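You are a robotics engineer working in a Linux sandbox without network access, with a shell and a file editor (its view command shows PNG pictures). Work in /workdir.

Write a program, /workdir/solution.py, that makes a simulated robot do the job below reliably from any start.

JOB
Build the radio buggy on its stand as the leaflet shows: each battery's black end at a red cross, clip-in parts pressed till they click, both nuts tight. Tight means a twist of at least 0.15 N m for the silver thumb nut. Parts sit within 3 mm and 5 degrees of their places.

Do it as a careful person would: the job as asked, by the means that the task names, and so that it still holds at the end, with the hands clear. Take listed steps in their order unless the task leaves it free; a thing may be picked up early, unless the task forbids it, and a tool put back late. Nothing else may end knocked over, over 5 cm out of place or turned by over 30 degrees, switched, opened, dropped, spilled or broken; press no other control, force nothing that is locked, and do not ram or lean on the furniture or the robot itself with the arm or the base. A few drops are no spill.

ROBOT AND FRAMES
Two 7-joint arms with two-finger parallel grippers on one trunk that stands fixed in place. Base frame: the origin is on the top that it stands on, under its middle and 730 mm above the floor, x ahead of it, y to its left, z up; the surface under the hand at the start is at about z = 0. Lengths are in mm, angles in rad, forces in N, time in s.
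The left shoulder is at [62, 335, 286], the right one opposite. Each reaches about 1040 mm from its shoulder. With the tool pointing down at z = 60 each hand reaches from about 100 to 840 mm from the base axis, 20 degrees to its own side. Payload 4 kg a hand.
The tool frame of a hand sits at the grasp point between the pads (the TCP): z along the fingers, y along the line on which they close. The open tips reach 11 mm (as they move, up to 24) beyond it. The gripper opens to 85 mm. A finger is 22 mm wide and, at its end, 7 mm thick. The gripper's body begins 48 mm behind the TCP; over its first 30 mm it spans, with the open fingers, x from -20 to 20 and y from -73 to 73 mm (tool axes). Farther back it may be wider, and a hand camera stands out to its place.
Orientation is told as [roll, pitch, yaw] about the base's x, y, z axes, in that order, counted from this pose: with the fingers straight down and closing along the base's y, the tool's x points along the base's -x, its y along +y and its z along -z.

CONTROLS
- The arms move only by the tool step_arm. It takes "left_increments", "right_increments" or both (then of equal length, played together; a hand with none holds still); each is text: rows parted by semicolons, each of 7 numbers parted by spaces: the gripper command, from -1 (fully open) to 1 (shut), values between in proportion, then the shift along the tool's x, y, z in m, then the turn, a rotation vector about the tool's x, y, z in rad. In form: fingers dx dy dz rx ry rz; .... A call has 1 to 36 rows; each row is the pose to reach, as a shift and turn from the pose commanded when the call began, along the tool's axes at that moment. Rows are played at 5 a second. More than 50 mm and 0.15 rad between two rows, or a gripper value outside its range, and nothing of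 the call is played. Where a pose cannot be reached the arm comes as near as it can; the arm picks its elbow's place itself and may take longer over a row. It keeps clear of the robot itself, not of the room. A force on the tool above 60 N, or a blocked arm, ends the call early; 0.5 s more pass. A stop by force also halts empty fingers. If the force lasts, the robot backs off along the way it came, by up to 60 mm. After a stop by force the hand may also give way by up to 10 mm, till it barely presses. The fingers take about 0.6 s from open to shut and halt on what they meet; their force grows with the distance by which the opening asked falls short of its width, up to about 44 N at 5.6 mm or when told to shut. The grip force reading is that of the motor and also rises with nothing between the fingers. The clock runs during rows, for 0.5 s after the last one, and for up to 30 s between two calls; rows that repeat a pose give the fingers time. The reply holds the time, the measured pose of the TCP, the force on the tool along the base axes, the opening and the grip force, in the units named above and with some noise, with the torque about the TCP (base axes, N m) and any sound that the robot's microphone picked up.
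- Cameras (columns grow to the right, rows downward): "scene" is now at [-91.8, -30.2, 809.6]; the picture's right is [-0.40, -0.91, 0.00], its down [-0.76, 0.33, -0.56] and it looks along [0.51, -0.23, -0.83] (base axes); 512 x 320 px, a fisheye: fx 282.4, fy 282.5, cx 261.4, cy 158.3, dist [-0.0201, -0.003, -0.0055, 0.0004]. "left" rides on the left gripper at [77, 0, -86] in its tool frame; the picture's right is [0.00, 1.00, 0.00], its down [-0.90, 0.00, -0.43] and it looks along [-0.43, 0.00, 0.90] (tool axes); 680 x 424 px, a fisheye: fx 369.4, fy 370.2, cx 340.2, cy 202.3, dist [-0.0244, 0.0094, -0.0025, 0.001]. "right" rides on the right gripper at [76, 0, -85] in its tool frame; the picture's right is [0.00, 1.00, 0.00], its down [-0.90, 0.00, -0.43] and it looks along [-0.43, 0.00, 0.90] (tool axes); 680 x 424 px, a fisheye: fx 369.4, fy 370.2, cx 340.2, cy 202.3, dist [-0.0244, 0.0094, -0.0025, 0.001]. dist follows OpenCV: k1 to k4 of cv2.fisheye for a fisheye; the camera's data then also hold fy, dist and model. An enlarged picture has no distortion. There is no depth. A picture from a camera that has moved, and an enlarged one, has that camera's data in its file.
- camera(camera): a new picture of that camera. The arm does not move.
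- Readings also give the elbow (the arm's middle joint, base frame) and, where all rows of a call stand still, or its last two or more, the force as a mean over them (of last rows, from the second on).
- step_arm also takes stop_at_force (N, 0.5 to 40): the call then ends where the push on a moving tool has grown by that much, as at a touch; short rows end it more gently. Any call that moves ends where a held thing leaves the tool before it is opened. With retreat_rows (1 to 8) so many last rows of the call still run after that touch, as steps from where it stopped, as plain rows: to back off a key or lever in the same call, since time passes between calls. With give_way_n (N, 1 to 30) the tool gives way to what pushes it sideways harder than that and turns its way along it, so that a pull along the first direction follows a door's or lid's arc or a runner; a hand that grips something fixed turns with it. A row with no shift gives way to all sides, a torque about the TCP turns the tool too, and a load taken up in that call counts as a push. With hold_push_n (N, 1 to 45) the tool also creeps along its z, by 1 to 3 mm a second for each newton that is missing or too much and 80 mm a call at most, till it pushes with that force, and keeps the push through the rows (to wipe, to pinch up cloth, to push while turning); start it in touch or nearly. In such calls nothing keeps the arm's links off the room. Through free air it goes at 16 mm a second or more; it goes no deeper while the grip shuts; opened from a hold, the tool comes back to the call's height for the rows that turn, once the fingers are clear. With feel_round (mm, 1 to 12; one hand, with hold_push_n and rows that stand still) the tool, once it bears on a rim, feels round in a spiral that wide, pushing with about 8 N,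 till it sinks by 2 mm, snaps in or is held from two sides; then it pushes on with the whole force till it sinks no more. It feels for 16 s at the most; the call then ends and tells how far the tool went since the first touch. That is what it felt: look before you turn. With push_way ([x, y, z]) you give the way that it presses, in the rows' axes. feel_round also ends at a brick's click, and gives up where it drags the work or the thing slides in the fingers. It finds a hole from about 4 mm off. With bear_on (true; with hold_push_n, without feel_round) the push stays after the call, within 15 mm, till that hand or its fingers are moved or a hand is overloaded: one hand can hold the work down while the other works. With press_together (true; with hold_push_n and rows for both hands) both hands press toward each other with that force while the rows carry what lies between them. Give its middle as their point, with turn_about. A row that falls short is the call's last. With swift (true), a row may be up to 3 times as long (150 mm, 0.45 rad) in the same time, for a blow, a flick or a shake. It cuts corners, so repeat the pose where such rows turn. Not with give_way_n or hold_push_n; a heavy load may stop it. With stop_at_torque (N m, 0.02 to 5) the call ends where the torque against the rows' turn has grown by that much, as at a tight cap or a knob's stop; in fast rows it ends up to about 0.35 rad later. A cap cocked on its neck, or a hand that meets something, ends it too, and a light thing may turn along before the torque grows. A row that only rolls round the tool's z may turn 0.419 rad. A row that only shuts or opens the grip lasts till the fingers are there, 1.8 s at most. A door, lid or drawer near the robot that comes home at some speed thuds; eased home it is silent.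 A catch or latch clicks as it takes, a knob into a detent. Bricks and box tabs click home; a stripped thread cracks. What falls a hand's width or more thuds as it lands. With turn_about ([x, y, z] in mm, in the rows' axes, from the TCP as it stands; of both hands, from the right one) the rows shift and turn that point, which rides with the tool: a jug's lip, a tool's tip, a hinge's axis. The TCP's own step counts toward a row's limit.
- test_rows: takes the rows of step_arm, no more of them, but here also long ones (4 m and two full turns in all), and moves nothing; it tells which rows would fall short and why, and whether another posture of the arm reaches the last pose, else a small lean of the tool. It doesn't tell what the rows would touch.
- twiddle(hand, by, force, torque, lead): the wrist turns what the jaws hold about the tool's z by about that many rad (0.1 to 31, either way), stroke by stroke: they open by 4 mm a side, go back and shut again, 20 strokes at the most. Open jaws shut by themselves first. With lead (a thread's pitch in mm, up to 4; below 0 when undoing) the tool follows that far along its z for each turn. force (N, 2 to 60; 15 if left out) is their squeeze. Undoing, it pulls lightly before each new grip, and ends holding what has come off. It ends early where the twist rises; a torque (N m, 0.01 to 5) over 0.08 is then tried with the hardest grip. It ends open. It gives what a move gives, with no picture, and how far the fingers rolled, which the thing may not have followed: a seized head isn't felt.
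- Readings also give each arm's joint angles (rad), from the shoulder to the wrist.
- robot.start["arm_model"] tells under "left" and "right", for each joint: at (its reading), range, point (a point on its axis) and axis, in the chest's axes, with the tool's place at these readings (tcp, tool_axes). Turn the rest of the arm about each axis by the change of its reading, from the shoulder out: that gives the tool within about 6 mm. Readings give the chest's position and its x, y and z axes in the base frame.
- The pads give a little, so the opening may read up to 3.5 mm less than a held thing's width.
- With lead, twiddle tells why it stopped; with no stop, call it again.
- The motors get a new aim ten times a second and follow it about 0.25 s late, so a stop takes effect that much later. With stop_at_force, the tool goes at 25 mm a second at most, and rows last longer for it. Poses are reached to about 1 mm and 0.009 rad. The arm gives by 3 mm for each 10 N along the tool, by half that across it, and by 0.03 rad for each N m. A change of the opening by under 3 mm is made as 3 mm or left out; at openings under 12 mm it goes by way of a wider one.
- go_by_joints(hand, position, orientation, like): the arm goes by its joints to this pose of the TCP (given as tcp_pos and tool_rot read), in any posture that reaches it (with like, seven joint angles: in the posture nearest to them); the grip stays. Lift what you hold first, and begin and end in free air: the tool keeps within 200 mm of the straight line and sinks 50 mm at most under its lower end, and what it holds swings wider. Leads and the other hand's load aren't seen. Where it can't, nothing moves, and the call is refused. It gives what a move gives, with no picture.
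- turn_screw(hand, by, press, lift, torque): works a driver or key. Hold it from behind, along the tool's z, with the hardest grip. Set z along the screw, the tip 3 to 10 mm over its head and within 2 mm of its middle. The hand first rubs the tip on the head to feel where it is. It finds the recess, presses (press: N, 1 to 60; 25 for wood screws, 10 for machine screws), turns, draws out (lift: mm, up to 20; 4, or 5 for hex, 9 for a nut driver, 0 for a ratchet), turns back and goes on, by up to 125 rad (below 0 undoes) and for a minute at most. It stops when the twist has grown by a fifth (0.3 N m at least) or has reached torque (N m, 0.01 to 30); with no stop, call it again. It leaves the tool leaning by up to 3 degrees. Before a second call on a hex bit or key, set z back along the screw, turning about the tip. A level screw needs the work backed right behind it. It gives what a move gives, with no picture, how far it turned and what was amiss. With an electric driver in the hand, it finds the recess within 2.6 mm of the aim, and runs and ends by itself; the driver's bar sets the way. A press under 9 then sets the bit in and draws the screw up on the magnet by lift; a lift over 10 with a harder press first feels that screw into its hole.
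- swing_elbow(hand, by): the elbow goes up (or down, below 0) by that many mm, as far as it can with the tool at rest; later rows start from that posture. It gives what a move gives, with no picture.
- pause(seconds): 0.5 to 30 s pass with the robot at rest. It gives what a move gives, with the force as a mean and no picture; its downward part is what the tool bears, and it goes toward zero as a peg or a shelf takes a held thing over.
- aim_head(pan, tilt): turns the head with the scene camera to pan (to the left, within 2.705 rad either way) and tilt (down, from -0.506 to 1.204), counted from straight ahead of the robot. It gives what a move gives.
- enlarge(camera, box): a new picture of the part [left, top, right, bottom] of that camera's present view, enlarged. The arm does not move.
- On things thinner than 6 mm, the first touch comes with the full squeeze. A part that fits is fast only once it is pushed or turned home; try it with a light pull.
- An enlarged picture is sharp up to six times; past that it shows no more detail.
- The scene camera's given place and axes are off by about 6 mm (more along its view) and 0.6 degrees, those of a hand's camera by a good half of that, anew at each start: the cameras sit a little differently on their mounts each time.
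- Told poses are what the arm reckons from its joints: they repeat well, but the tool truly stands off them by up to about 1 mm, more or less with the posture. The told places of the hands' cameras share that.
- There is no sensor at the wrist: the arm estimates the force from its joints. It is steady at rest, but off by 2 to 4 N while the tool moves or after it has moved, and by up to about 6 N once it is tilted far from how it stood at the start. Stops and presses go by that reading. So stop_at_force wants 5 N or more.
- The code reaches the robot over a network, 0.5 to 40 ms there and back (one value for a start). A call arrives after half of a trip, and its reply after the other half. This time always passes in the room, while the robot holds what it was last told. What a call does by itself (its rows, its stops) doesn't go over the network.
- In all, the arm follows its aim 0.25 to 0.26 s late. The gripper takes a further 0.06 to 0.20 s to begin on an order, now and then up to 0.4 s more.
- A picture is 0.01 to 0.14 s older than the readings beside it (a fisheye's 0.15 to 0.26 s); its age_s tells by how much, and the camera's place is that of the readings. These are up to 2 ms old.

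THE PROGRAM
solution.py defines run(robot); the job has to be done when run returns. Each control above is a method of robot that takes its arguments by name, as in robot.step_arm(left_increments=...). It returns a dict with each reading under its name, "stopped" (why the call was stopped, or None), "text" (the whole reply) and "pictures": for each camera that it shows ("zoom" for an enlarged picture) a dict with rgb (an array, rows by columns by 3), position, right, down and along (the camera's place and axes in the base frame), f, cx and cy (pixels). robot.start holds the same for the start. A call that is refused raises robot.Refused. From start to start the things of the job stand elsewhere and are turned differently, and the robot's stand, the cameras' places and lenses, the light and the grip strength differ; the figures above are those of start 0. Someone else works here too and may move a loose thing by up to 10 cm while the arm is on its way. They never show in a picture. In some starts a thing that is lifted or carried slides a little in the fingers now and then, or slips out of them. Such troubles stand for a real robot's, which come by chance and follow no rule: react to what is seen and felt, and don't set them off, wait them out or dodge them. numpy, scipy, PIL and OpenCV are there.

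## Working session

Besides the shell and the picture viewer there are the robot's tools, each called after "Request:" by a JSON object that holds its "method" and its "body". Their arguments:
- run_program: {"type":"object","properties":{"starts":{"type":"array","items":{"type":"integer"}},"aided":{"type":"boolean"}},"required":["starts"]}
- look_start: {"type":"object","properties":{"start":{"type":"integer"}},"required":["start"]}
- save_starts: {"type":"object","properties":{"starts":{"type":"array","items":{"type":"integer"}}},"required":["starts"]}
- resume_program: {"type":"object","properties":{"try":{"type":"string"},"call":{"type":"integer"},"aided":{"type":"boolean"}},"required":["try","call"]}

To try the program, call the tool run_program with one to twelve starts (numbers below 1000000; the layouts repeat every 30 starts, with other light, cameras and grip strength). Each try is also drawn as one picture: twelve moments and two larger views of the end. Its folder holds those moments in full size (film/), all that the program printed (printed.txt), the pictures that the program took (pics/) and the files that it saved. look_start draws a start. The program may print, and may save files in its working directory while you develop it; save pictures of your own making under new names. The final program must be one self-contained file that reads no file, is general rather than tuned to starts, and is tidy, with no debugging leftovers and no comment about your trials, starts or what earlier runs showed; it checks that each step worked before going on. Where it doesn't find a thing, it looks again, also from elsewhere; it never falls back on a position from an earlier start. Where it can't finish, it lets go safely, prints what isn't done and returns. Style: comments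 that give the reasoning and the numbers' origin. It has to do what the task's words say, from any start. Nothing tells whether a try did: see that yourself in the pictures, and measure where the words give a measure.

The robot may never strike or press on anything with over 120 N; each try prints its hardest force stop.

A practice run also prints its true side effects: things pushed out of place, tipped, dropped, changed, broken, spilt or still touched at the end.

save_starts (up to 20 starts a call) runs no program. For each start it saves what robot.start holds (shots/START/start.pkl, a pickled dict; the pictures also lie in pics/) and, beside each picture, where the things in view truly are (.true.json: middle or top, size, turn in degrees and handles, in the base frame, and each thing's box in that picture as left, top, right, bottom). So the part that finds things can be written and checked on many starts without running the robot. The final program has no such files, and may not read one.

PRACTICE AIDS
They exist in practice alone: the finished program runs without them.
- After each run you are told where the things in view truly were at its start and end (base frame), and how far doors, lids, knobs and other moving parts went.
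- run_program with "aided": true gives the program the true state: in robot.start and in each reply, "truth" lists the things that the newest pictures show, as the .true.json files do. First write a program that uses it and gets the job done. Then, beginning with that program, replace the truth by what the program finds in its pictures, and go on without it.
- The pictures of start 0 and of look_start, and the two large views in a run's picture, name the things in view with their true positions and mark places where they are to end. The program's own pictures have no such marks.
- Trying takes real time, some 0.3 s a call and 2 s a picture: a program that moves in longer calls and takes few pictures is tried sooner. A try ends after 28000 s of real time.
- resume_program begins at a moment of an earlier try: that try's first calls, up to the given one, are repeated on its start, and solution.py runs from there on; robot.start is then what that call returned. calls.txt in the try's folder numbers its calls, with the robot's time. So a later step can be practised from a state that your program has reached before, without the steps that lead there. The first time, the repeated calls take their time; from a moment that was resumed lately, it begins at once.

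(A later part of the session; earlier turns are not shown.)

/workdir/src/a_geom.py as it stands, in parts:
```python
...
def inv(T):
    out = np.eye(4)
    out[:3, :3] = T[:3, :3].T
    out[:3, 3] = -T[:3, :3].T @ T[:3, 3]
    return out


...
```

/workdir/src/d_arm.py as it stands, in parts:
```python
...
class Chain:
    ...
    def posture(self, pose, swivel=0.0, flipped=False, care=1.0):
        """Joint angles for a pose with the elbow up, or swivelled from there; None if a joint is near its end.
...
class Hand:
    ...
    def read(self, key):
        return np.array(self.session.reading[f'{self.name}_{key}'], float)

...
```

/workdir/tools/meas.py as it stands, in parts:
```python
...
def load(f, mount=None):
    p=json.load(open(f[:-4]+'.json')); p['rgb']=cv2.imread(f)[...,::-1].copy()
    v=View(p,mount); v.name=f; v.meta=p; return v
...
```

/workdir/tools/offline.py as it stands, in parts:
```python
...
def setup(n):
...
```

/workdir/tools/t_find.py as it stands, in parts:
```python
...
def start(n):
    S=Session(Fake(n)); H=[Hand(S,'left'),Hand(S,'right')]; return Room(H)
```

```bash
cd /workdir; cat src/f_find.py
```

```text
# ---------------------------------------------------------------- finding things

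def tones(log):
    """Brightness and two measures of hue, from log colours."""
    return np.stack([log.mean(-1), log[..., 0] - log[..., 1], log[..., 1] - log[..., 2]], -1)


TONES = tones(LOG_COLOURS).astype(np.float32)
TABLE, MAT = PAINTS.index('table'), PAINTS.index('mat')

# Gloss and shade change the strength of a hue far more than its kind; neutral paints take on some of the table's.
HUES = unit(TONES[:, 1:] + 0.15 * TONES[TABLE, 1:]).astype(np.float32)
SPREADS = (np.array([0.08, 0.04]) + np.linalg.norm(TONES[:, 1:], axis=1)[:, None] * (0.24, 0.06)).astype(np.float32)
SPREADS[[TABLE, MAT]] = 0.075, 0.05


def likeness(tone, paint):
    """From 0 to 1, how much each tone looks like the paint (one for all, or one each)."""
    bright, a, b = np.moveaxis(tone - TONES[paint], -1, 0)
    (c, s), (along, across) = HUES[paint].T, SPREADS[paint].T
    hue = ((a * c + b * s) / along) ** 2 + ((a * s - b * c) / across) ** 2
    # Shadows darken more than highlights brighten, and brightness alone rules nothing out.
    shade = (bright / np.where((paint == TABLE) & (bright > 0), 0.45, 0.65)) ** 2
    return np.exp(-0.5 * (hue + np.minimum(shade, 5))).astype(np.float32)


def odds(likely, unlikely):
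    """From -1 to 1, how much better one likeness is than another."""
    return np.log((likely + 0.05) / (unlikely + 0.05)) / 3


class TopView:
    """Pictures from one place, laid out in square cells on the table's plane."""

    def __init__(self, views, low, high, step):
        self.views, self.eye, self.low, self.step = views, views[0].pose[:3, 3], np.array(low[:2], float), step
        self.points = np.stack(np.meshgrid(*(np.arange(a, b, step) for a, b in zip(low[:2], high)), [0], indexing='ij'), -1)[:, :, 0]
        rgb, inside = np.ones(self.points.shape, np.float32), np.zeros(self.points.shape[:2])
        for view in views:
            pixels = view.pixels(self.points)
            depth = np.minimum(pixels, view.size - 1 - pixels).min(-1)
            better = depth > inside
            rgb[better], inside[better] = np.exp(sample(view.log, pixels)[better]) - 6, depth[better]
        self.seen = inside > 0
        # The table is the white card: the commonest colour that is yellowish under any of the room's lights.
        tone = tones(np.log(rgb[self.seen] + 6))
        wooden = rgb[self.seen][(tone[:, 2] > 0.12) & (np.abs(tone[:, 1] - 0.08) < 0.18)]
        if len(wooden) > 0.2 * len(tone):
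            grey = wooden.mean(1, keepdims=True)
            views[0].mount.gains = COLOURS['table'] / np.median(wooden / grey, axis=0) / np.percentile(grey, 60)
        self.tone = tones(np.log(rgb * views[0].mount.gains + 6)).astype(np.float32)
        self.likeness = functools.cache(lambda paint: likeness(self.tone, paint))
        # A green mat covers one end of the table. It differs from the green clamp by its size.
        span = (int(90 / step),) * 2
        mat = cv2.dilate((cv2.blur(self.likeness(MAT) * self.seen, span) > 0.25).astype(np.uint8), np.ones(span))
        self.bare = np.maximum(self.likeness(TABLE), mat * self.likeness(MAT))
        self.ground = self.bare.copy()

    def mask(self, room):
        """Leaves out what robot and furniture hide and what is off the table, with a few millimetres to spare."""
        coarse, screens = self.points[2::5, 2::5], room.screens(self.eye)
        hidden = np.any([thing.cast(self.eye, coarse.reshape(-1, 3) - self.eye)[0] < 1 for thing in screens], axis=0)
        hidden = cv2.dilate(hidden.reshape(coarse.shape[:2]).astype(np.uint8), np.ones((3, 3)))
        self.seen &= cv2.resize(hidden, self.seen.shape[::-1]) == 0
        for view in self.views:
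            view.cover = screens
        if room.table is not None:
            self.seen &= ((self.points[..., :2] > room.table[0] + 6) & (self.points[..., :2] < room.table[1] - 6)).all(-1)

    def cells(self, points):
        """The cells in line with the points and the eye."""
        spread = self.eye[2] / np.maximum(self.eye[2] - points[..., 2:], 0.2 * self.eye[2])
        return np.round((self.eye[:2] + (points[..., :2] - self.eye[:2]) * spread - self.low) / self.step).astype(int)

    def lifted(self, point, z):
        """The point of the same line of sight at another height."""
        return self.eye + (point - self.eye) * (self.eye[2] - z) / (self.eye[2] - point[2])

    def stencil(self, thing):
        """The thing drawn in cells: its first cell, and from there on its paint in each, or -1."""
        spacing = round(0.6 * self.step, 1)
        points = carry(thing.pose, thing.solid.skin(spacing))
        order = np.argsort(points[:, 2])        # along a line of sight, the highest point is the nearest
        cells = self.cells(points[order])
        first = cells.min(0)
        paints = np.full(cells.max(0) - first + 1, -1, np.int8)
        paints[tuple((cells - first).T)] = thing.solid.skin_paints(spacing)[order]
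        return first, paints

    def covered(self, thing):
        """The seen cells that the thing covers, its paint in each, and what share of it they are."""
        first, paints = self.stencil(thing)
        cells = np.argwhere(paints >= 0) + first
        paints = paints[paints >= 0]
        shown = self.shows_cells(cells)
        return tuple(cells[shown].T), paints[shown], shown.mean()

    def shows_cells(self, cells):
        within = ((cells >= 0) & (cells < self.seen.shape)).all(-1)
        return within & self.seen[tuple((cells * within[..., None]).T)]

    def explain(self, thing):
        """Makes a known thing part of the background, so that nothing else is seen in it."""
        cells, paints, _ = self.covered(thing)
        for paint in np.unique(paints):
            area = np.zeros(self.seen.shape, np.uint8)
            area[cells] = paints == paint
            area = cv2.dilate(area, np.ones((5, 5))) > 0
            self.ground[area] = np.maximum(self.ground[area], self.likeness(paint)[area])

    def judge(self, thing):
        cells, paints, share = self.covered(thing)
        score = odds(likeness(self.tone[cells], paints), self.ground[cells]).sum()
        clear = odds(0.6, likeness(TONES[paints], TABLE)).clip(0).sum()
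        first, paints = self.stencil(thing)
        area = np.pad(paints >= 0, 4).astype(np.uint8)
        ring = np.argwhere(cv2.dilate(area, np.ones((7, 7))) > cv2.dilate(area, np.ones((3, 3)))) + first - 4
        strange = self.ground[tuple(ring[self.shows_cells(ring)].T)] < 0.08
        return (score - 0.5 * strange.sum()) * self.step ** 2, score / (clear + 1), share, strange.sum() / (len(strange) + 1)

    def evidence(self, paint, first, shape):
        """For a block of cells, how much each speaks for the paint; nothing where it is not seen."""
        out = np.zeros(shape, np.float32)
        low, high = np.clip([first, first + shape], 0, self.seen.shape)
        block = np.s_[low[0]:high[0], low[1]:high[1]]
        if (high > low).all():
            a, b = low - first, high - first
            out[a[0]:b[0], a[1]:b[1]] = odds(self.likeness(paint)[block], self.ground[block]) * self.seen[block]
        return out

    def spots(self, solid, least):
        """The middles of unexplained patches in the solid's colours, of at least this area, the largest first."""
        whole = np.zeros(2, int), self.seen.shape
        best = np.max([self.evidence(paint, *whole) for paint in set(solid.paints)], axis=0)
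        reach = int(0.8 * solid.radius / self.step)
        area = cv2.boxFilter(cv2.medianBlur(best.clip(0), 3), -1, (2 * reach + 1,) * 2, normalize=False, borderType=cv2.BORDER_CONSTANT)
        area = cv2.GaussianBlur(area, (0, 0), reach / 3) * self.step ** 2
        peaks = (area >= cv2.dilate(area, np.ones((reach + 1,) * 2))) & (area > least)
        return self.points[peaks][np.argsort(-area[peaks])][:10]

    def slid(self, solid, pose, reach):
        """The best place for the solid within reach of the pose, at that height and turn; with its score."""
        first, paints = self.stencil(Thing(solid, pose))
        border = int(reach / self.step) + 1
        scores = sum(cv2.matchTemplate(self.evidence(paint, first - border, np.add(paints.shape, 2 * border)),
                                       (paints == paint).astype(np.float32), cv2.TM_CCORR) for paint in np.unique(paints[paints >= 0]))
        move = (np.array(np.unravel_index(scores.argmax(), scores.shape)) - border) * self.step
        return scores.max(), shift(*move * (1 - carry(pose, solid.middle)[2] / self.eye[2]), 0) @ pose

    def match(self, solid, lyings, spot, level=0, keep=1):
        """The likeliest few distinct poses for the solid near the spot, lying on a surface of this height."""
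        found = []
        for lying in lyings:
            middle = carry(lying, solid.middle)
            at = self.lifted(spot, level + middle[2]) - middle
            found.append(self.slid(solid, shift(at) @ lying, 0.6 * solid.radius + 6))
        found.sort(key=lambda item: -item[0])
        chosen = []
        for score, pose in found:
            if len(chosen) < keep and score > 0.7 * found[0][0] and all(apart(pose, other)[1] > 0.6 for other in chosen):
                middle = shift(carry(pose, solid.middle))
                turns = (middle @ turn(Z * yaw) @ inv(middle) @ pose for yaw in (0, -0.05, 0.05, -0.1, 0.1))
                chosen.append(max((self.slid(solid, near, 4 * self.step) for near in turns), key=lambda item: item[0])[1])
        return chosen

    def best_view(self, thing):
        def inside(view):
            pixel = view.pixels(thing.middle)
            return np.minimum(pixel, view.size - pixel).min()
        return max(self.views, key=inside)

    def fixture(self, solid, yaws, height=0, spots=None):
        """The best match for a large thing that stands upright, or None."""
        lyings = [shift(height * Z) @ turn(Z * yaw) for yaw in yaws]
        spots = self.spots(solid, 1500)[:4] if spots is None else spots
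        found = [Thing(solid, pose) for spot in spots for pose in self.match(solid, lyings, spot, keep=2)]
        found = [(fit([self.best_view(thing)], thing, [], (5, 5, 0.05, 0.0005, 0.0005, 0.03), (2 * self.step + 2, 2.5, 1.2)), thing)
                 for thing in found if self.judge(thing)[1] > 0.3]
        return max(found, key=lambda item: item[0] ** 2 * self.judge(item[1])[0], default=(0, None))[1]


def find_room(room, views):
    """Finds table, walls, leaflet, chassis and racks in the head's pictures."""
    del room.furniture[1:]
    room.table = None
    top = TopView(views, (-300, -900), (900, 900), 3)
    top.mask(room)
    bare = top.points[cv2.morphologyEx((top.bare * top.seen > 0.5).astype(np.uint8), cv2.MORPH_OPEN, np.ones((9, 9))) > 0, :2]
    room.table = bare.min(0), bare.max(0)
    # The leaflet faces the robot. Its pictures must not be taken for things, so it comes first.
    coarse = TopView(views, *room.table, 8)
    coarse.mask(room)
    room.furniture += filter(None, [coarse.fixture(LEAFLET, np.arange(-0.8, 0.81, 0.2))])
    top.mask(room)
    found = []
    for solid, height in ((CHASSIS, DECK), (BATTERY_RACK, 0), (AERIAL_RACK, 0)):
        found.append(top.fixture(solid, STEPS, height))
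        if found[-1] is not None:
            top.explain(found[-1])
    room.chassis, room.racks = found[0], list(filter(None, found[1:]))
    # The table stands in a corner. From 780 mm along the back wall, a window sill juts 65 mm out of it.
    back, left = room.table[1]
    room.furniture += [Thing(Solid([box(*spans, 'robot')]), np.eye(4)) for spans in (
        ((-400, 1000), (left, left + 300), (0, 1200)), ((back, back + 300), (-1200, 1200), (0, 1200)),
        ((back - 65, back + 300), (-1200, left - 780), (165, 275)))]


def top_view(room, view, point, reach):
    """A hand's picture of the table within reach of the point."""
    top = TopView([view], point - reach, point + reach, round(max(0.8, reach / 170), 1))
    top.mask(room)
    return top


def lying_doubt(part, shift_, turn_):
    """How a part that lies on a level surface may be off."""
    spins = part.kind.round_about is not None and abs(part.pose[2, :3] @ part.kind.round_about) > 0.9
    return shift_, shift_, 0.3, 0.004, 0.004, 0.001 if spins else turn_


def find_parts(top, room, wanted, guesses):
    """Parts of the wanted kinds in the view. The clearest match is taken first, and nothing else is seen in its place."""
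    wanted, matches, found = list(wanted), [], []
    for kind in dict.fromkeys(wanted):
        for spot in top.spots(kind.solid, 60):
            level = room.level(top.lifted(spot, 20))
            matches += [Part(kind, pose) for pose in top.match(kind.solid, kind.lyings, spot, level, keep=4)]
    matches = [part for part in matches if top.judge(part)[1] > 0.15] + list(guesses)
    for part in matches:
        part.support = fit(top.views, part, room.things, lying_doubt(part, 2, 0.05), (3, 1.5, 0.8))
    while True:
        judged = [(*top.judge(part), part) for part in matches if part.kind in wanted]
        if DBG: print(*['%s s%.0f q%.2f v%.2f r%.2f E%.2f %s' % (p.kind.name, a, b, c, d, p.support, p.middle.round()) for a, b, c, d, p in judged], '', sep='\n')
        judged = [(max(score, 50) * part.support ** 3 * (1.3 if part.lies_as_usual else 1), part)
                  for score, quality, share, strange, part in judged
                  if (quality > 0.2 and score > 100 or part in guesses) and (share > 0.6 or score > 2500) and strange < 0.45
                  and part.support > part.kind.least_support]
        if not judged:
            return found
        best = max(judged, key=lambda item: item[0])[1]
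        best.info = *top.judge(best), best.support
        matches = [part for _, part in judged if not part.overlaps(best)]
        wanted.remove(best.kind)
        top.explain(best)
        found.append(best)


def examine(room, top, wanted, guesses=()):
    """Brings the room's list of loose parts up to date with the view; returns those found in it."""
    guesses = [*guesses, *(Part(AERIAL, rack.pose @ shift(12 * Z)) for rack in room.racks if rack.solid is AERIAL_RACK)]
    # A part that is only half in sight keeps the pose that it has; the others have to be found anew.
    guesses += [part for part in room.parts if top.covered(part)[2] > 0.75]
    room.parts = [part for part in room.parts if part not in guesses]
    for thing in room.things:
        top.explain(thing)
    found = find_parts(top, room, wanted, [part for part in guesses if not any(part.overlaps(other) for other in room.parts)])
    room.parts = [part for part in room.parts if not any(part.overlaps(other) for other in found)] + found
    return found


def settle(part, views, others):
    """Fits a part that may be leaning on something, by two views and from many first guesses."""
    dice, centred = np.random.default_rng(0), shift(part.solid.middle)
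    level, sight = part.pose, unit(part.middle - views[0].pose[:3, 3])
    part.support = fit(views, part, others, lying_doubt(part, 2, 0.05))
    to_beat = part.support + 0.04
    for k in range(24):
        if part.support > 0.88:
            break
        twist = np.r_[-sight * dice.normal(3, 6), dice.normal(0, (0.2, 0.2, 0.05))] * (k > 0)
        tried = Thing(part.solid, nudged(level @ centred, twist) @ inv(centred))
        support = fit(views, tried, others, (6, 6, 8, 0.15, 0.15, 0.1), (6, 3, 1.5, 0.7))
        if support > to_beat and carry(tried.pose, part.solid.corners)[:, 2].min() > -2:
            part.pose, part.support, to_beat = tried.pose, support, support
```

```bash
cd /workdir; cat src/h_build.py src/z_main.py
```

```text
# ---------------------------------------------------------------- the work

class Step:
    """A part's place in the chassis' frame.

    entry: the height over that place from which it has to be well in line. rest: how high over it it comes to rest
    before it is pressed or screwed home. let_go: the height at which the fingers leave it, where they have no room further down.
    """

    def __init__(self, kind, place, entry, clips=True, rest=1.2, let_go=0):
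        self.kind, self.place, self.entry, self.clips, self.rest, self.let_go = kind, place, entry, clips, rest, let_go


def leaflet_steps(battery_yaws):
    return [
        Step(MOTOR, shift(-66, -6.5, 13), 4),
        Step(REAR_AXLE, shift(AXLES[0], 0, 13), 10, clips=False, rest=0),
        Step(COVER, shift(-76, 0, 0), 25),
        Step(FRONT_AXLE, shift(AXLES[1], 0, 13), 9, clips=False, rest=0),
        Step(CLAMP, shift(AXLES[1], 0, 0), 6),
        *(Step(BATTERY, shift(BAY_MIDDLE, y, 7) @ turn(Z * yaw), 12, rest=4, let_go=3.5 if y else 9.5) for y, yaw in zip(BAYS, battery_yaws)),
        Step(BUMPER, shift(110, 0, 0), 11),
        Step(RECEIVER, shift(38, 0, 0), 5),
        Step(BODY, shift(0, 0, 32), 16, clips=False, rest=0),
        *(Step(NUT, shift(x, 0, 35), 14, clips=False, rest=4.5) for x in POSTS),
        Step(AERIAL, shift(-76, 13, 35.6), 9),
        Step(WING, shift(-110.4, 0, 0), 35)]


def battery_yaws(view, chassis):
    """For each bay, the turn that brings a battery's black end to the red cross."""
    def redness(x, y):
        tone = tones(sample(view.log, view.pixels(carry(chassis.pose, [(x, y, 0) + 3 * BALL * (1, 1, 0)]))))
        return tone[..., 1].mean()
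    note('crosses', [(round(float(redness(BAY_MIDDLE + 16, y)), 2), round(float(redness(BAY_MIDDLE - 16, y)), 2)) for y in BAYS], view=view)
    return [0 if redness(BAY_MIDDLE + 16, y) > redness(BAY_MIDDLE - 16, y) else np.pi for y in BAYS]


CLIP_FORCE = 27     # N; the stiffest clips need about 20
NUT_TORQUE = 0.3    # N m; twice what is asked, as the wrist feels the twist only to about 0.1
PITCH = 0.8         # of the M5 posts


class Builder:
    def __init__(self, robot):
        self.session = Session(robot)
        self.hands = [Hand(self.session, name) for name in ('left', 'right')]
        self.room = Room(self.hands)
        self.lookout = Lookout(self.session, self.room)
        self.steps = leaflet_steps([0] * len(BAYS))     # those still to do
        self.held = None        # the plan by which a hand holds a part
        self.last_seen = None   # where to begin looking for a part that has gone

    @property
    def wanted(self):
        return [step.kind for step in self.steps]

    def prepare(self):
        lookout, room = self.lookout, self.room
        lookout.get_bearings()
        self.steps = leaflet_steps(battery_yaws(lookout.look_down(room.chassis.pose[:3, 3], 70).views[0], room.chassis))
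        self.last_seen = room.chassis.middle
        lookout.search(self.wanted, self.wanted, self.last_seen)

    def do_next(self):
        """Fits the next part; whatever goes wrong, it begins again with a look at how things are."""
        room, step = self.room, self.steps[0]
        room.misses, self.session.sounds = [], []
        for _ in range(10):
            try:
                part = self.locate(step)
                if not self.sits(part, step, 3, step.rest + 4):
                    self.bring(part, step)
                self.fasten(part, step)
                break
            except Trouble as trouble:
                print(f'{step.kind.name}: {trouble}')
                note('TROUBLE', step.kind.name, trouble)
                self.recover()
        else:
            raise Trouble(f'the {step.kind.name} could not be fitted')
        # From now on it is a piece of the buggy.
        room.chassis = Thing(Solid(room.chassis.solid.pieces + moved(step.place, part.solid.pieces)), room.chassis.pose)
        del self.steps[0]
        room.parts = [other for other in room.parts if other is not part and other.kind in self.wanted]

    # ------------------------------------------------------------ taking

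    def locate(self, step):
        """A part for this step, as it lies now."""
        room, kind = self.room, step.kind
        place = room.chassis.pose @ step.place
        for slant in (0, 0, 0, 0.5, 0.5):
            self.lookout.search([kind] * self.wanted.count(kind), self.wanted, self.last_seen, slant)
            known = [part for part in room.parts if part.kind is kind]
            if known:
                part = min(known, key=lambda part: np.linalg.norm(part.middle - place[:3, 3]))
                self.last_seen = part.middle
                part = self.lookout.inspect(part, self.wanted, [Part(kind, shift(step.rest * Z) @ place)] if self.session.sounds else [])
                if part is not None:
                    return part
        raise Missing(f'the {kind.name} is nowhere to be seen')

    def sits(self, part, step, sideways, above):
        """Whether the part is in its place, within these limits."""
        place = self.room.chassis.pose @ step.place
        pose = part.pose_like(place)
        off = (pose - place)[:3, 3]
        return np.linalg.norm(off[:2]) < sideways and abs(off[2]) < above and apart(pose, place)[1] < 0.025 * above

    def bring(self, part, step):
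        """Takes the part, by way of the table if need be, and sets it into its place."""
        room = self.room
        goal = shift(step.let_go * Z) @ room.chassis.pose @ step.place
        raised = Thing(part.solid, shift(8 * Z) @ part.pose)
        for other in room.parts:
            if other is not part and other.middle[2] > part.middle[2] and raised.clearance(carry(other.pose, other.solid.skin(4))).min() < -1:
                self.clear_away(other)
        hand = None
        for _ in range(6):
            plan = hand and plan_move(room, part, [part.pose], [goal], [hand], hand.joints)
            plan = plan or plan_move(room, part, [part.pose], [goal], self.hands)
            last = plan is not None
            plan = plan or plan_stopover(room, part, goal)
            if plan is None:
                near = [other for other in room.parts if other is not part
                        and other.clearance(carry(part.pose, part.solid.skin(4))).min() < 25]
                if near:
                    self.clear_away(min(near, key=lambda other: np.linalg.norm(other.middle - part.middle)))
                raise Trouble('there is no way to grip it')
            note('plan', part.kind.name, plan.hand.name, plan.cost, last, lean(plan.start @ plan.grip), lean(plan.goal @ plan.grip), plan.hold.axis)
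            hand = plan.hand
            if self.approach(plan):
                self.grasp(plan)
                if last:
                    return self.put_in(plan, step)
                self.put_down(plan)
                hand = None
        raise Trouble('it cannot be brought to its place')

    def clear_away(self, other):
        """Moves a part that is in the way to a free spot, after which things have to be looked at again."""
        other = self.lookout.inspect(other, self.wanted, [])
        step = other and next(step for step in self.steps if step.kind is other.kind)
        plan = other and plan_stopover(self.room, other, self.room.chassis.pose @ step.place)
        if plan and self.approach(plan):
            self.grasp(plan)
            self.put_down(plan)
            raise Trouble(f'the {other.kind.name} was in the way')

    def approach(self, plan):
        """Brings the hand before the part and looks at it; tells whether the plan still holds."""
        room, hand, part = self.room, plan.hand, plan.part
        room.make_way(hand)
        part.pose = plan.start
        gap = min(FULL_GAP, plan.hold.width + plan.opening)
        planned = part.pose @ plan.grip
        # It counts as a miss until the part is in the hand.
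        room.misses.append(planned)
        joints, _ = room.posture(hand, [planned @ shift(-BACK_OFF * Z), planned, shift(40 * Z) @ planned], round(gap), margin=6, care=0.3)
        if joints is None:
            raise Trouble('it is out of reach')
        hand.set_gap(gap)
        room.travel(hand, joints)
        view = hand.look(part.outline(20))
        support = fit([view], part, room.things, lying_doubt(part, 3, 0.05), (5, 2.5, 1.2, 0.6))
        tool = part.pose @ plan.grip
        distance, angle = apart(tool, planned)
        room_left = free_depth(tool, room.skin_near(tool[:3, 3], but=part), (round(plan.hold.gap), round(gap)), 0.7)
        note('approach', support, distance, angle, room_left, view=view, things=[part])
        if support < 0.5:
            raise Trouble('it does not lie as it did')
        room.misses.pop()
        return distance < 20 and angle < 0.2 and room_left > -0.5

    def grasp(self, plan):
        hand, part = plan.hand, plan.part
        tool, gap = part.pose @ plan.grip, hand.asked_gap
        hand.slide(tool @ shift(-28 * Z))
        met = hand.feel(tool, 12, speed=25)
        if not met:
            hand.set_gap(0)
        note('grasp', met, hand.gap, plan.hold.width, (inv(tool) @ hand.pose)[:3, 3], hand.read('ft_force'))
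        if met or not plan.hold.gap - 4 < hand.gap < plan.hold.width + 1.5:
            self.room.misses.append(tool)
            hand.set_gap(gap)
            hand.slide(tool @ shift(-BACK_OFF * Z))
            raise Trouble('the fingers met something' if met else 'the fingers missed it')
        # The fingers have centred it between them.
        centre = carry(inv(hand.pose) @ part.pose, np.eye(3)[plan.hold.axis] * np.mean(plan.hold.span))
        plan.grip = inv(part.pose) @ hand.pose @ shift(centre[1] * Y)
        self.held = plan
        hand.slide(shift(40 * Z) @ hand.pose)
        self.check_grip(plan)

    def check_held(self, plan):
        plan.part.pose = plan.hand.pose @ inv(plan.grip)
        if plan.hand.gap < plan.hold.gap - 4:
            raise Trouble('it has slipped out')

    def check_grip(self, plan, also=()):
        """Measures how the part sits in the fingers, in a picture that takes in these points too; returns that."""
        self.check_held(plan)
        hand, part, hold = plan.hand, plan.part, plan.hold
        view = hand.look(np.vstack([part.outline(8), *also]))
        solid = part.solid
        if hold.squash:
            solid = Solid(moved(np.diag(1 + np.eye(4)[hold.axis] * (hand.gap / hold.width - 1)), solid.pieces))
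        others = [thing for thing in self.room.things if thing is not part]
        # Between flat pads it can only slide in their plane, and turn in it.
        spins = part.kind.round_about is not None and abs(part.kind.round_about[hold.axis]) > 0.9
        found = []
        for doubt, reaches in ((0.7, (3, 1.2, 0.6)), (5, (10, 5, 2.5, 1.2, 0.6))):
            held = Thing(solid, part.pose)
            support = fit([view], held, others, (doubt, 0.3, doubt, 0.01, 0.001 if spins else 0.04 * doubt, 0.01), reaches, hand.pose)
            found.append((support, held))
        (support, held), (slid_support, slid) = found
        moved_by = np.linalg.norm(carry(held.pose, solid.corners) - carry(part.pose, solid.corners), axis=1).mean()
        note('in hand', support, slid_support, moved_by, *[x for t in (held, slid) for x in (hand.pose[:3, :3].T @ (t.middle - part.middle), np.degrees(rotvec(inv(hand.pose) @ t.pose @ plan.grip))[1])], view=view, things=[held])
        if slid_support > support + 0.05 or moved_by > 2.5:
            support, held = slid_support, slid
            note('SLID')
        if support < 0.45:
            raise Trouble('it cannot be made out between the fingers')
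        part.pose = held.pose
        plan.grip = inv(part.pose) @ hand.pose
        return view

    # ------------------------------------------------------------ putting

    def carry_over(self, plan, height):
        hand, load = plan.hand, (plan.part, plan.grip)
        tool = plan.goal @ plan.grip
        joints, _ = self.room.posture(hand, [shift(height * Z) @ tool, tool], round(hand.gap), load, margin=6, care=0.3)
        if joints is None:
            raise Trouble('its place is out of reach')
        self.room.travel(hand, joints, load)

    def let_go(self, plan):
        hand = plan.hand
        plan.part.pose = hand.pose @ inv(plan.grip)
        self.held, self.last_seen = None, plan.part.middle
        hand.set_gap(max(hand.gap, plan.hold.width) + LET_GO)
        hand.slide(hand.pose @ shift(-BACK_OFF * Z), speed=80)

    def put_down(self, plan):
        self.carry_over(plan, 25)
        self.check_grip(plan)
        plan.hand.slide(shift(5 * Z) @ plan.goal @ plan.grip)
        plan.hand.feel(shift(-0.3 * Z) @ plan.goal @ plan.grip, 6)
        self.let_go(plan)
        plan.part.pose = plan.goal

    def recover(self):
        """Gets the hands empty: a part that is still held goes back to the table as it was picked up."""
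        room, plan = self.room, self.held
        if plan is None:
            return
        hand, part = plan.hand, plan.part
        room.misses.append(plan.start @ plan.grip)
        lying = shift(-carry(plan.start, part.solid.middle) * (1, 1, 0) - carry(plan.start, part.solid.corners)[:, 2].min() * Z) @ plan.start
        for plan.goal in [plan.start] * bool(room.level(plan.start[:3, 3]) < DECK - 8) + [shift(spot) @ lying for spot in free_spots(room, part)]:
            try:
                self.check_held(plan)
                if room.spare(hand, hand.joints[None], round(hand.gap), (part, plan.grip))[0] < 8:
                    hand.slide(shift(35 * Z) @ hand.pose, speed=60)
                self.carry_over(plan, 30)
                break
            except Trouble:
                continue
        if hand.gap > plan.hold.gap - 4:
            hand.feel(shift(-hand.pose[2, 3] * Z) @ hand.pose, 6, speed=25)
            self.let_go(plan)
        else:
            self.held, self.last_seen = None, part.middle
            room.parts.remove(part)
            hand.slide(shift(40 * Z) @ hand.pose, speed=80)

    def buggy_in(self, view, part):
        """The buggy as this view shows it. The errors of arm and camera are in that, and drop out against the part's."""
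        room = self.room
        seen = Thing(room.chassis.solid, room.chassis.pose)
        support = fit([view], seen, [*room.racks, *room.parts], (1.2, 1.2, 0.4, 0.002, 0.002, 0.006))
        note('buggy', support, (inv(room.chassis.pose) @ seen.pose)[:3, 3], np.degrees(rotvec(inv(room.chassis.pose) @ seen.pose)[2]), view=view, things=[seen, part])
        return seen

    def line_up(self, plan, step):
        """Holds the part just over its place; returns the tool's pose that seats it."""
        room, hand, part = self.room, plan.hand, plan.part
        place = shift(-step.let_go * Z) @ inv(room.chassis.pose) @ plan.goal
        goal = room.chassis.pose @ place
        for height in (8, 5, 5, 5):
            hand.slide(shift((step.entry + height) * Z) @ goal @ plan.grip)
            view = self.check_grip(plan, [Thing(part.solid, goal).outline(25)])
            goal = self.buggy_in(view, part).pose @ place
            off = (part.pose - goal)[:3, 3]
            note('line up', off, np.degrees(rotvec(part.pose @ inv(goal))))
            if np.linalg.norm(off[:2]) < 2.5 and apart(part.pose_like(goal), goal)[1] < 0.012 + 0.3 / part.solid.radius:
                break
        # Small turns are not followed well, so the rest of the way is a pure shift.
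        tool = frame(*hand.aim[:3, :3].T, hand.pose[:3, 3] - off)
        if free_depth(shift(step.let_go * Z) @ tool, room.skin_near(tool[:3, 3], but=part), [round(hand.gap)], 0) < -3:
            raise Trouble('it has slid so that the fingers have no room')
        return tool

    @property
    def clicked(self):
        return self.session.sounds.count('snap') > self.session.sounds.count('pop')

    def put_in(self, plan, step):
        hand = plan.hand
        self.carry_over(plan, step.entry + 22 - step.let_go)
        push = step.clips and not step.let_go
        for attempt in range(3):
            tool = self.line_up(plan, step)
            hand.slide(shift((step.entry + 2) * Z) @ tool)
            met = hand.feel(shift((step.let_go - 2) * Z) @ tool, 8)
            self.check_held(plan)

            def caught():
                return hand.pose[2, 3] - tool[2, 3] > max(step.rest, step.let_go) + 3.5

            note('down', met, hand.pose[:3, 3] - tool[:3, 3], hand.read('ft_force'))
            down = (-hand.pose[2, :3]).tolist()
            if attempt and met and (push or caught()):
                hand.play([hand.aim] * 6, hold_push_n=CLIP_FORCE if push else 9, push_way=down, feel_round=3)
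                note('felt round', hand.pose[:3, 3] - tool[:3, 3], hand.read('ft_force'))
            elif push and not caught():
                hand.play([hand.aim] * 10, hold_push_n=CLIP_FORCE, push_way=down)
                note('pushed', hand.pose[:3, 3] - tool[:3, 3], hand.read('ft_force'))
            if self.clicked or not caught() and (not push or attempt):
                hand.slide(hand.pose)       # takes the push off
                return self.let_go(plan)
        raise Trouble('it does not go into its place')

    # ------------------------------------------------------------ fastening

    def measure(self, hand, part, step):
        """Updates the pose of a part that should be in its place from a look at it and the buggy round it."""
        room = self.room
        part.pose = room.chassis.pose @ step.place
        view = hand.look(part.outline(20))
        seen = self.buggy_in(view, part)
        part.pose = shift(0 if self.clicked else step.rest / 2 * Z) @ seen.pose @ step.place
        part.support = fit([view], part, [seen, *room.racks, *room.parts], (0.8, 0.8, 2, 0.03, 0.03, 0.03), (4, 2, 1, 0.6))
        part.pose = room.chassis.pose @ inv(seen.pose) @ part.pose
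        note('placed', part.support, (inv(room.chassis.pose) @ part.pose)[:3, 3] - step.place[:3, 3], np.degrees(rotvec(inv(room.chassis.pose) @ part.pose @ inv(step.place))), view=view, things=[part])
        return seen

    def fasten(self, part, step):
        """Presses or screws home a part that has been set in its place, and checks it."""
        hand = min(self.hands, key=lambda hand: np.linalg.norm(hand.pose[:3, 3] - part.middle))
        if step.kind is NUT:
            hand = self.screw(hand, part, step)
        for force in (CLIP_FORCE, 40):
            if step.clips and not self.clicked:
                self.measure(hand, part, step)
                if part.support < 0.45 or not self.sits(part, step, 3, step.rest + 4):
                    raise Trouble('it has not stayed in its place')
                hand = self.press(hand, part, step, force)
        self.measure(hand, part, step)
        if part.support < 0.45 or not self.sits(part, step, 2.5, 3):
            raise Trouble('it does not sit right')
        if step.clips and not self.clicked:
            raise Trouble('it has not clicked')

    def press(self, hand, part, step, force):
        """Presses on the part's top with shut fingers; returns the hand that did."""
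        room = self.room
        top = carry(room.chassis.pose @ step.place, Z * (200 - part.solid.cast(200 * Z, -Z[None])[0][0]))
        skin, found = room.skin_near(top, but=part), []
        for other, yaw in itertools.product(self.hands, STEPS[::2]):
            tool = frame(*(room.chassis.pose @ turn(Z * yaw) @ TOOL_DOWN)[:3, :3].T, top + tip_reach(0) * Z)
            free = free_depth(tool, skin, [0], 1.0)
            joints, cost = room.posture(other, [shift(30 * Z) @ tool, tool], 0, like=other.joints) if free > 0.5 else (None, 0)
            if joints is not None:
                found.append((cost + 5 * (other is not hand) - min(free, 5) / 3, len(found), other, joints, tool))
        if not found:
            raise Trouble('no finger can get at it')
        _, _, hand, joints, tool = min(found)
        room.make_way(hand)
        hand.set_gap(0)
        room.travel(hand, joints)
        hand.feel(shift(-3 * Z) @ tool, 6, speed=25)
        hand.play([hand.aim] * 10, hold_push_n=force)
        note('pressed', force, hand.pose[:3, 3] - tool[:3, 3], hand.read('ft_force'))
        hand.slide(shift(45 * Z) @ tool)
        return hand

    def screw(self, hand, part, step):
        """Twiddles a nut tight; returns the hand that did."""
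        room, tight = self.room, 0
        # The fingers take the top 9 mm of it, which keeps them over the cabin as they turn.
        grip = shift(0, 0, 19 + tip_reach(26)) @ TOOL_DOWN
        over = shift(35 * Z) @ room.chassis.pose @ step.place @ grip
        found = [(cost + 1.5 * (other is not hand), k, other, joints) for k, (other, yaw) in enumerate(itertools.product(self.hands, STEPS[::6]))
                 for joints, cost in [room.posture(other, [over @ turn(Z * yaw)], 40)] if joints is not None]
        if not found:
            raise Trouble('no hand can stand upright over it')
        _, _, hand, joints = min(found)
        # Each stroke rolls the wrist by 2.6 rad. Begun here, it stays clear of the joint's ends and the elbow stays put.
        joints[6] = 1.3
        room.make_way(hand)
        for _ in range(8):
            hand.set_gap(38)
            room.travel(hand, joints)
            seen = self.measure(hand, part, step)
            if part.support < 0.45 or not self.sits(part, step, 3, step.rest + 4):
                raise Trouble('it is not on its post')
            height = np.clip(part.pose[2, 3] - (room.chassis.pose @ step.place)[2, 3], 0, step.rest)
            tool = frame(*hand.aim[:3, :3].T, (shift(height * Z) @ seen.pose @ step.place @ grip)[:3, 3])
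            if hand.feel(tool, 12, speed=25):
                hand.slide(shift(35 * Z) @ hand.pose)
                raise Trouble('the fingers met something')
            text = self.session.call('twiddle', hand=hand.name, by=31, force=15, torque=NUT_TORQUE, lead=PITCH)['text']
            hand.aim, hand.asked_gap = hand.pose, hand.gap
            note('twiddled', hand.pose[:3, 3] - tool[:3, 3], hand.gap, hand.joints)
            hand.slide(shift(35 * Z) @ hand.pose)
            # A nut that is really tight stops a second try as well.
            tight = tight + 1 if 'rose to the torque' in text else 0
            if tight == 2:
                return hand
        raise Trouble('it does not get tight')


def run(robot):
    builder = Builder(robot)
    try:
        builder.prepare()
        while builder.steps:
            builder.do_next()
    except (Trouble, Missing, robot.Refused) as trouble:
        print(f'Stopped: {trouble}. Not fitted: {", ".join(kind.name for kind in builder.wanted)}.')
    else:
        print('The buggy is built.')
    try:
        builder.recover()
        builder.lookout.park()
    except (Trouble, robot.Refused) as trouble:
        print(f'The arms could not be parked: {trouble}.')
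```

```bash
cd /workdir; ls runs | tail; ls runs/027_start1 runs/027_start1/film | head -60; cat runs/027_start1/log.txt | cut -c1-220 | tail -32; sed -n 28,40p runs/027_start1/calls.txt
```

```text
025_start14
025_start15
025_start16
025_start17
025_start18
025_start19
026_start17
026_start4
027_start1
027_start2
runs/027_start1:
calls.txt
film
film.png
log.txt
n0019_1.pkl
n0021_2.pkl
n0024_3.pkl
n0026_4.pkl
n0029_5.pkl
n0031_6.pkl
n0033_7.pkl
n0035_8.pkl
pics
printed.txt
solution.py

runs/027_start1/film:
00_0s.png
01_9s.png
02_14s.png
03_14s.png
04_20s.png
05_27s.png
06_36s.png
07_50s.png
08_60s.png
09_60s.png
10_71s.png
11_74s.png
  26   39.9  mount 4 [-0.02  1.37  3.52] [-0.32 -0.04  0.09] [309.49   0.73  32.04] [  0.02  -0.01 -90.28]
  27   50.4  went left 0.14 [340.4 478.7 269.8]
  28   53.7  went right 0.02 [279.   -4.3 159.4]
  29   53.7  calibrate right 0.79 [314.99   2.1   22.97]
  30   60.3  went right 0.01 [315.6 -14.9 112.9]
  31   60.3  calibrate right 0.77 [308.12   3.08  32.18]
  32   62.4  went right 0.09 [307.9  13.8 149. ]
  33   62.4  calibrate right 0.71 [310.26  -0.81  30.78]
  34   71.2  went right 0.06 [303.8  20.5 138.9]
  35   71.2  calibrate right 0.18 [311.18   1.22  30.17]
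  36   73.9    <go_by_joints> stops so far: 1, the hardest at 62 N | stopped (right hand): the force on the tool passed its limit at 62 N (the readings are from after the stop); the commanded pose is now the measured one
  36   73.9  went right 1.11 [294.   15.3 140.2]
Traceback (most recent call last):
  File "solution.py", line 2202, in run
    b.prepare()
    ~~~~~~~~~^^
  File "solution.py", line 1741, in prepare
    lookout.get_bearings()
    ~~~~~~~~~~~~~~~~~~~~^^
  File "solution.py", line 1566, in get_bearings
    self.calibrate(hand)
    ~~~~~~~~~~~~~~^^^^^^
  File "solution.py", line 1589, in calibrate
    room.travel(hand, joints)
    ~~~~~~~~~~~^^^^^^^^^^^^^^
  File "solution.py", line 1081, in travel
    hand.go(joints)
    ~~~~~~~^^^^^^^^
  File "solution.py", line 879, in go
    raise Trouble(reply['stopped'])
<run_path>.Trouble: stopped (right hand): the force on the tool passed its limit at 62 N (the readings are from after the stop); the commanded pose is now the measured one

28 53.7 s go_by_joints
29 53.8 s enlarge
30 60.3 s go_by_joints
31 60.3 s enlarge
32 62.4 s go_by_joints
33 62.4 s enlarge
34 71.2 s go_by_joints
35 71.2 s enlarge
36 73.9 s go_by_joints
```

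```bash
cd /workdir; cat tools/offline.py tools/shown.py tools/lg.sh /tmp/sub.py
```

```text
import sys, json, glob, pickle, time
exec(''.join(open(f).read() for f in sorted(glob.glob('/workdir/src/[a-y]_*.py')))+open('/workdir/tools/truth.py').read())
np.set_printoptions(suppress=True, precision=2, linewidth=200)
class Fake:
    def __init__(s,n): s.start=pickle.load(open('/workdir/shots/%d/start.pkl'%n,'rb'))
def setup(n):
    S=Session(Fake(n)); H=[Hand(S,'left'),Hand(S,'right')]; room=Room(H)
    T=[]
    for f in glob.glob('/workdir/shots/%d/pics/*.true.json'%n):
        J=json.load(open(f)); T+=J if isinstance(J,list) else J['things']
    truth_room(room,T)
    for h in H: h.resting=room.parking(h)
    return room,H
"""shown.py run [calls...]: sheet of noted views with model edges"""
exec(open('/workdir/tools/meas.py').read())
def unname(s): return eval(s) if isinstance(s, str) else Solid(s)
def load_note(f):
    d=pickle.load(open(f,'rb')); T=d['told']; m=Mount(); m.offset=d['mount']
    v=View(dict(rgb=cv2.imdecode(d['jpg'],1),position=T[:3,3],right=T[:3,0],along=T[:3,2],f=d['f'],cx=d['centre'][0]+.5,cy=d['centre'][1]+.5),m)
    v.cover=[Thing(Solid(p),T) for p,T in d['cover']]
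    v.things=[Thing(unname(s),T) for s,T in d['things']]
    v.room=[Thing(unname(s),T) for s,T in d['room']]
    v.others=[t for t in v.room if not any(t.solid is u.solid and np.linalg.norm(t.middle-u.middle)<12 for u in v.things)]
    v.text=d['text']; return v
def notes(run,calls):
    fs=sorted(glob.glob('/workdir/runs/%s*/n[0-9]*.pkl'%run),key=lambda f:[int(x) for x in f.split('/n')[-1][:-4].split('_')])
    by={int(f.split('/n')[-1][:4]):f for f in fs}
    return [by[c] for c in (calls or by)]
if __name__=='__main__' and sys.argv[0].endswith('shown.py'):
    a=sys.argv[2:]; raw='raw' in a; a=[int(x) for x in a if x!='raw']
    ims=[]
    for f in notes(sys.argv[1],a):
        v=load_note(f); im=overlay(v,[] if raw else v.things,others=v.others)
        cv2.putText(im,f.split('/n')[-1][:4]+' '+v.text[:22],(5,22),0,0.7,(0,255,255),2); ims.append(im)
    n=len(ims); cols=1 if n==1 else 2 if n<=4 else 3 if n<=9 else 4 if n<=16 else 6
    sheet(ims,cols,sc=min(1,2.2/cols))
#!/bin/bash
# lg.sh RUN [width] [regex to keep]
grep -v -E "went|calibrate|REFUSED" /workdir/runs/$1*/log.txt | grep -E "${3:-.}" | sed -e 's/stopped in row \([0-9]*\) (.* hand): the force on the tool changed by as much as was asked.*/FORCE STOP/' -e 's/^ *\([0-9]*\) *[0-9.]* */\1 /' -e 's/  */ /g; s/\[ /[/g; s/ \]/]/g' | cut -c1-${2:-170}
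def sub(f,a,b,n=1):
    f='/workdir/'+f if not f.startswith('/') else f
    s=open(f).read(); assert s.count(a)>=1,(f,a); open(f,'w').write(s.replace(a,b) if n==0 else s.replace(a,b,n))
def cut(f,a,b,new):
    f='/workdir/'+f
    s=open(f).read(); i=s.index(a); j=s.index(b,i) if b else len(s); open(f,'w').write(s[:i]+new+s[j:])
```

```bash
cd /workdir; cat > /tmp/a.py <<'E'
exec(open('/workdir/tools/offline.py').read())
room,H=setup(1)
h=H[1]
P=[]
for n in ('n0033_7','n0035_8'):
    d=pickle.load(open('/workdir/runs/027_start1/%s.pkl'%n,'rb'))
    T=d['told']@inv(h.told_camera); P.append(T); print(T)
    for sw in (0,.35,-.35,.7,-.7):
        for fl in (False,True):
            q=h.chain.posture(T,sw,fl)
            if q is not None: print(sw,fl,q)
print(h.chain.limit)
E
OMP_NUM_THREADS=1 python3 /tmp/a.py; python3 -c "
import cv2,numpy as np
a=[cv2.imread('/workdir/runs/027_start1/film/%s.png'%n) for n in ('09_60s','10_71s')]
print(a[0].shape); cv2.imwrite('/workdir/view/a.png',np.hstack(a))"
```

```text
[[  0.65  -0.74   0.16 307.9 ]
 [ -0.72  -0.67  -0.18  13.8 ]
 [  0.24   0.    -0.97 149.  ]
 [  0.     0.     0.     1.  ]]
0 False [ 1.11  0.51 -0.    1.76  0.27  0.98 -2.11]
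0 True [ 1.11  0.51 -0.    1.76 -2.87 -0.98  1.03]
0.35 False [ 0.69  0.58 -0.62  1.76  0.61  1.11 -2.43]
0.35 True [ 0.69  0.58 -0.62  1.76 -2.53 -1.11  0.71]
-0.35 False [ 1.53  0.58  0.62  1.76 -0.11  0.95 -1.74]
0.7 False [ 0.45  0.76 -1.08  1.76  0.87  1.32 -2.67]
0.7 True [ 0.45  0.76 -1.08  1.76 -2.27 -1.32  0.47]
-0.7 False [ 1.77  0.76  1.08  1.76 -0.48  1.04 -1.4 ]
-0.7 True [ 1.77  0.76  1.08  1.76  2.67 -1.04  1.75]
[[ -0.35   0.94   0.   303.8 ]
 [  0.94   0.35   0.01  20.5 ]
 [  0.01   0.    -1.   138.9 ]
 [  0.     0.     0.     1.  ]]
0 False [ 0.96  0.47 -0.    1.83 -0.01  0.83  0.97]
0.35 False [ 0.51  0.55 -0.66  1.83  0.42  0.89  0.57]
0.35 True [ 0.51  0.55 -0.66  1.83 -2.72 -0.89 -2.57]
-0.35 False [ 1.41  0.55  0.66  1.83 -0.43  0.89  1.38]
-0.35 True [ 1.41  0.55  0.66  1.83  2.71 -0.89 -1.76]
0.7 False [ 0.26  0.73 -1.12  1.83  0.76  1.07  0.26]
0.7 True [ 0.26  0.73 -1.12  1.83 -2.39 -1.07 -2.89]
-0.7 False [ 1.66  0.73  1.12  1.83 -0.76  1.07  1.69]
-0.7 True [ 1.66  0.73  1.12  1.83  2.38 -1.07 -1.45]
[[-3.05  3.05]
 [-2.2   2.2 ]
 [-3.05  3.05]
 [ 0.03  2.53]
 [-3.05  3.05]
 [-2.04  2.04]
 [-3.05  3.05]]
(400, 640, 3)
```

View /workdir/view/a.png

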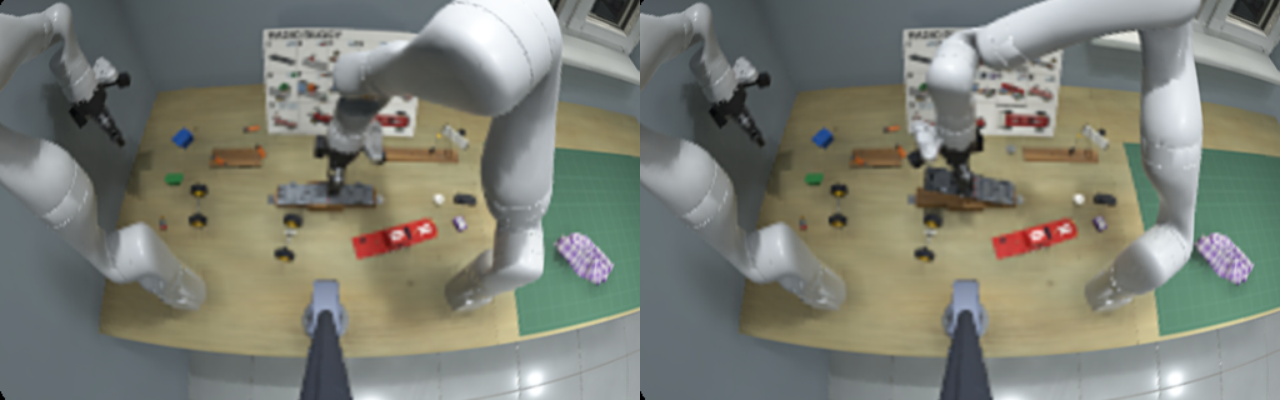

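```bash
cd /workdir; cat > solution.py <<'E'
def run(robot):
    print(robot.start['right_joint angles'], robot.start['right_tcp_pos'])
    print(robot.start['text'][:900])
E
```

```text
(no output)
```

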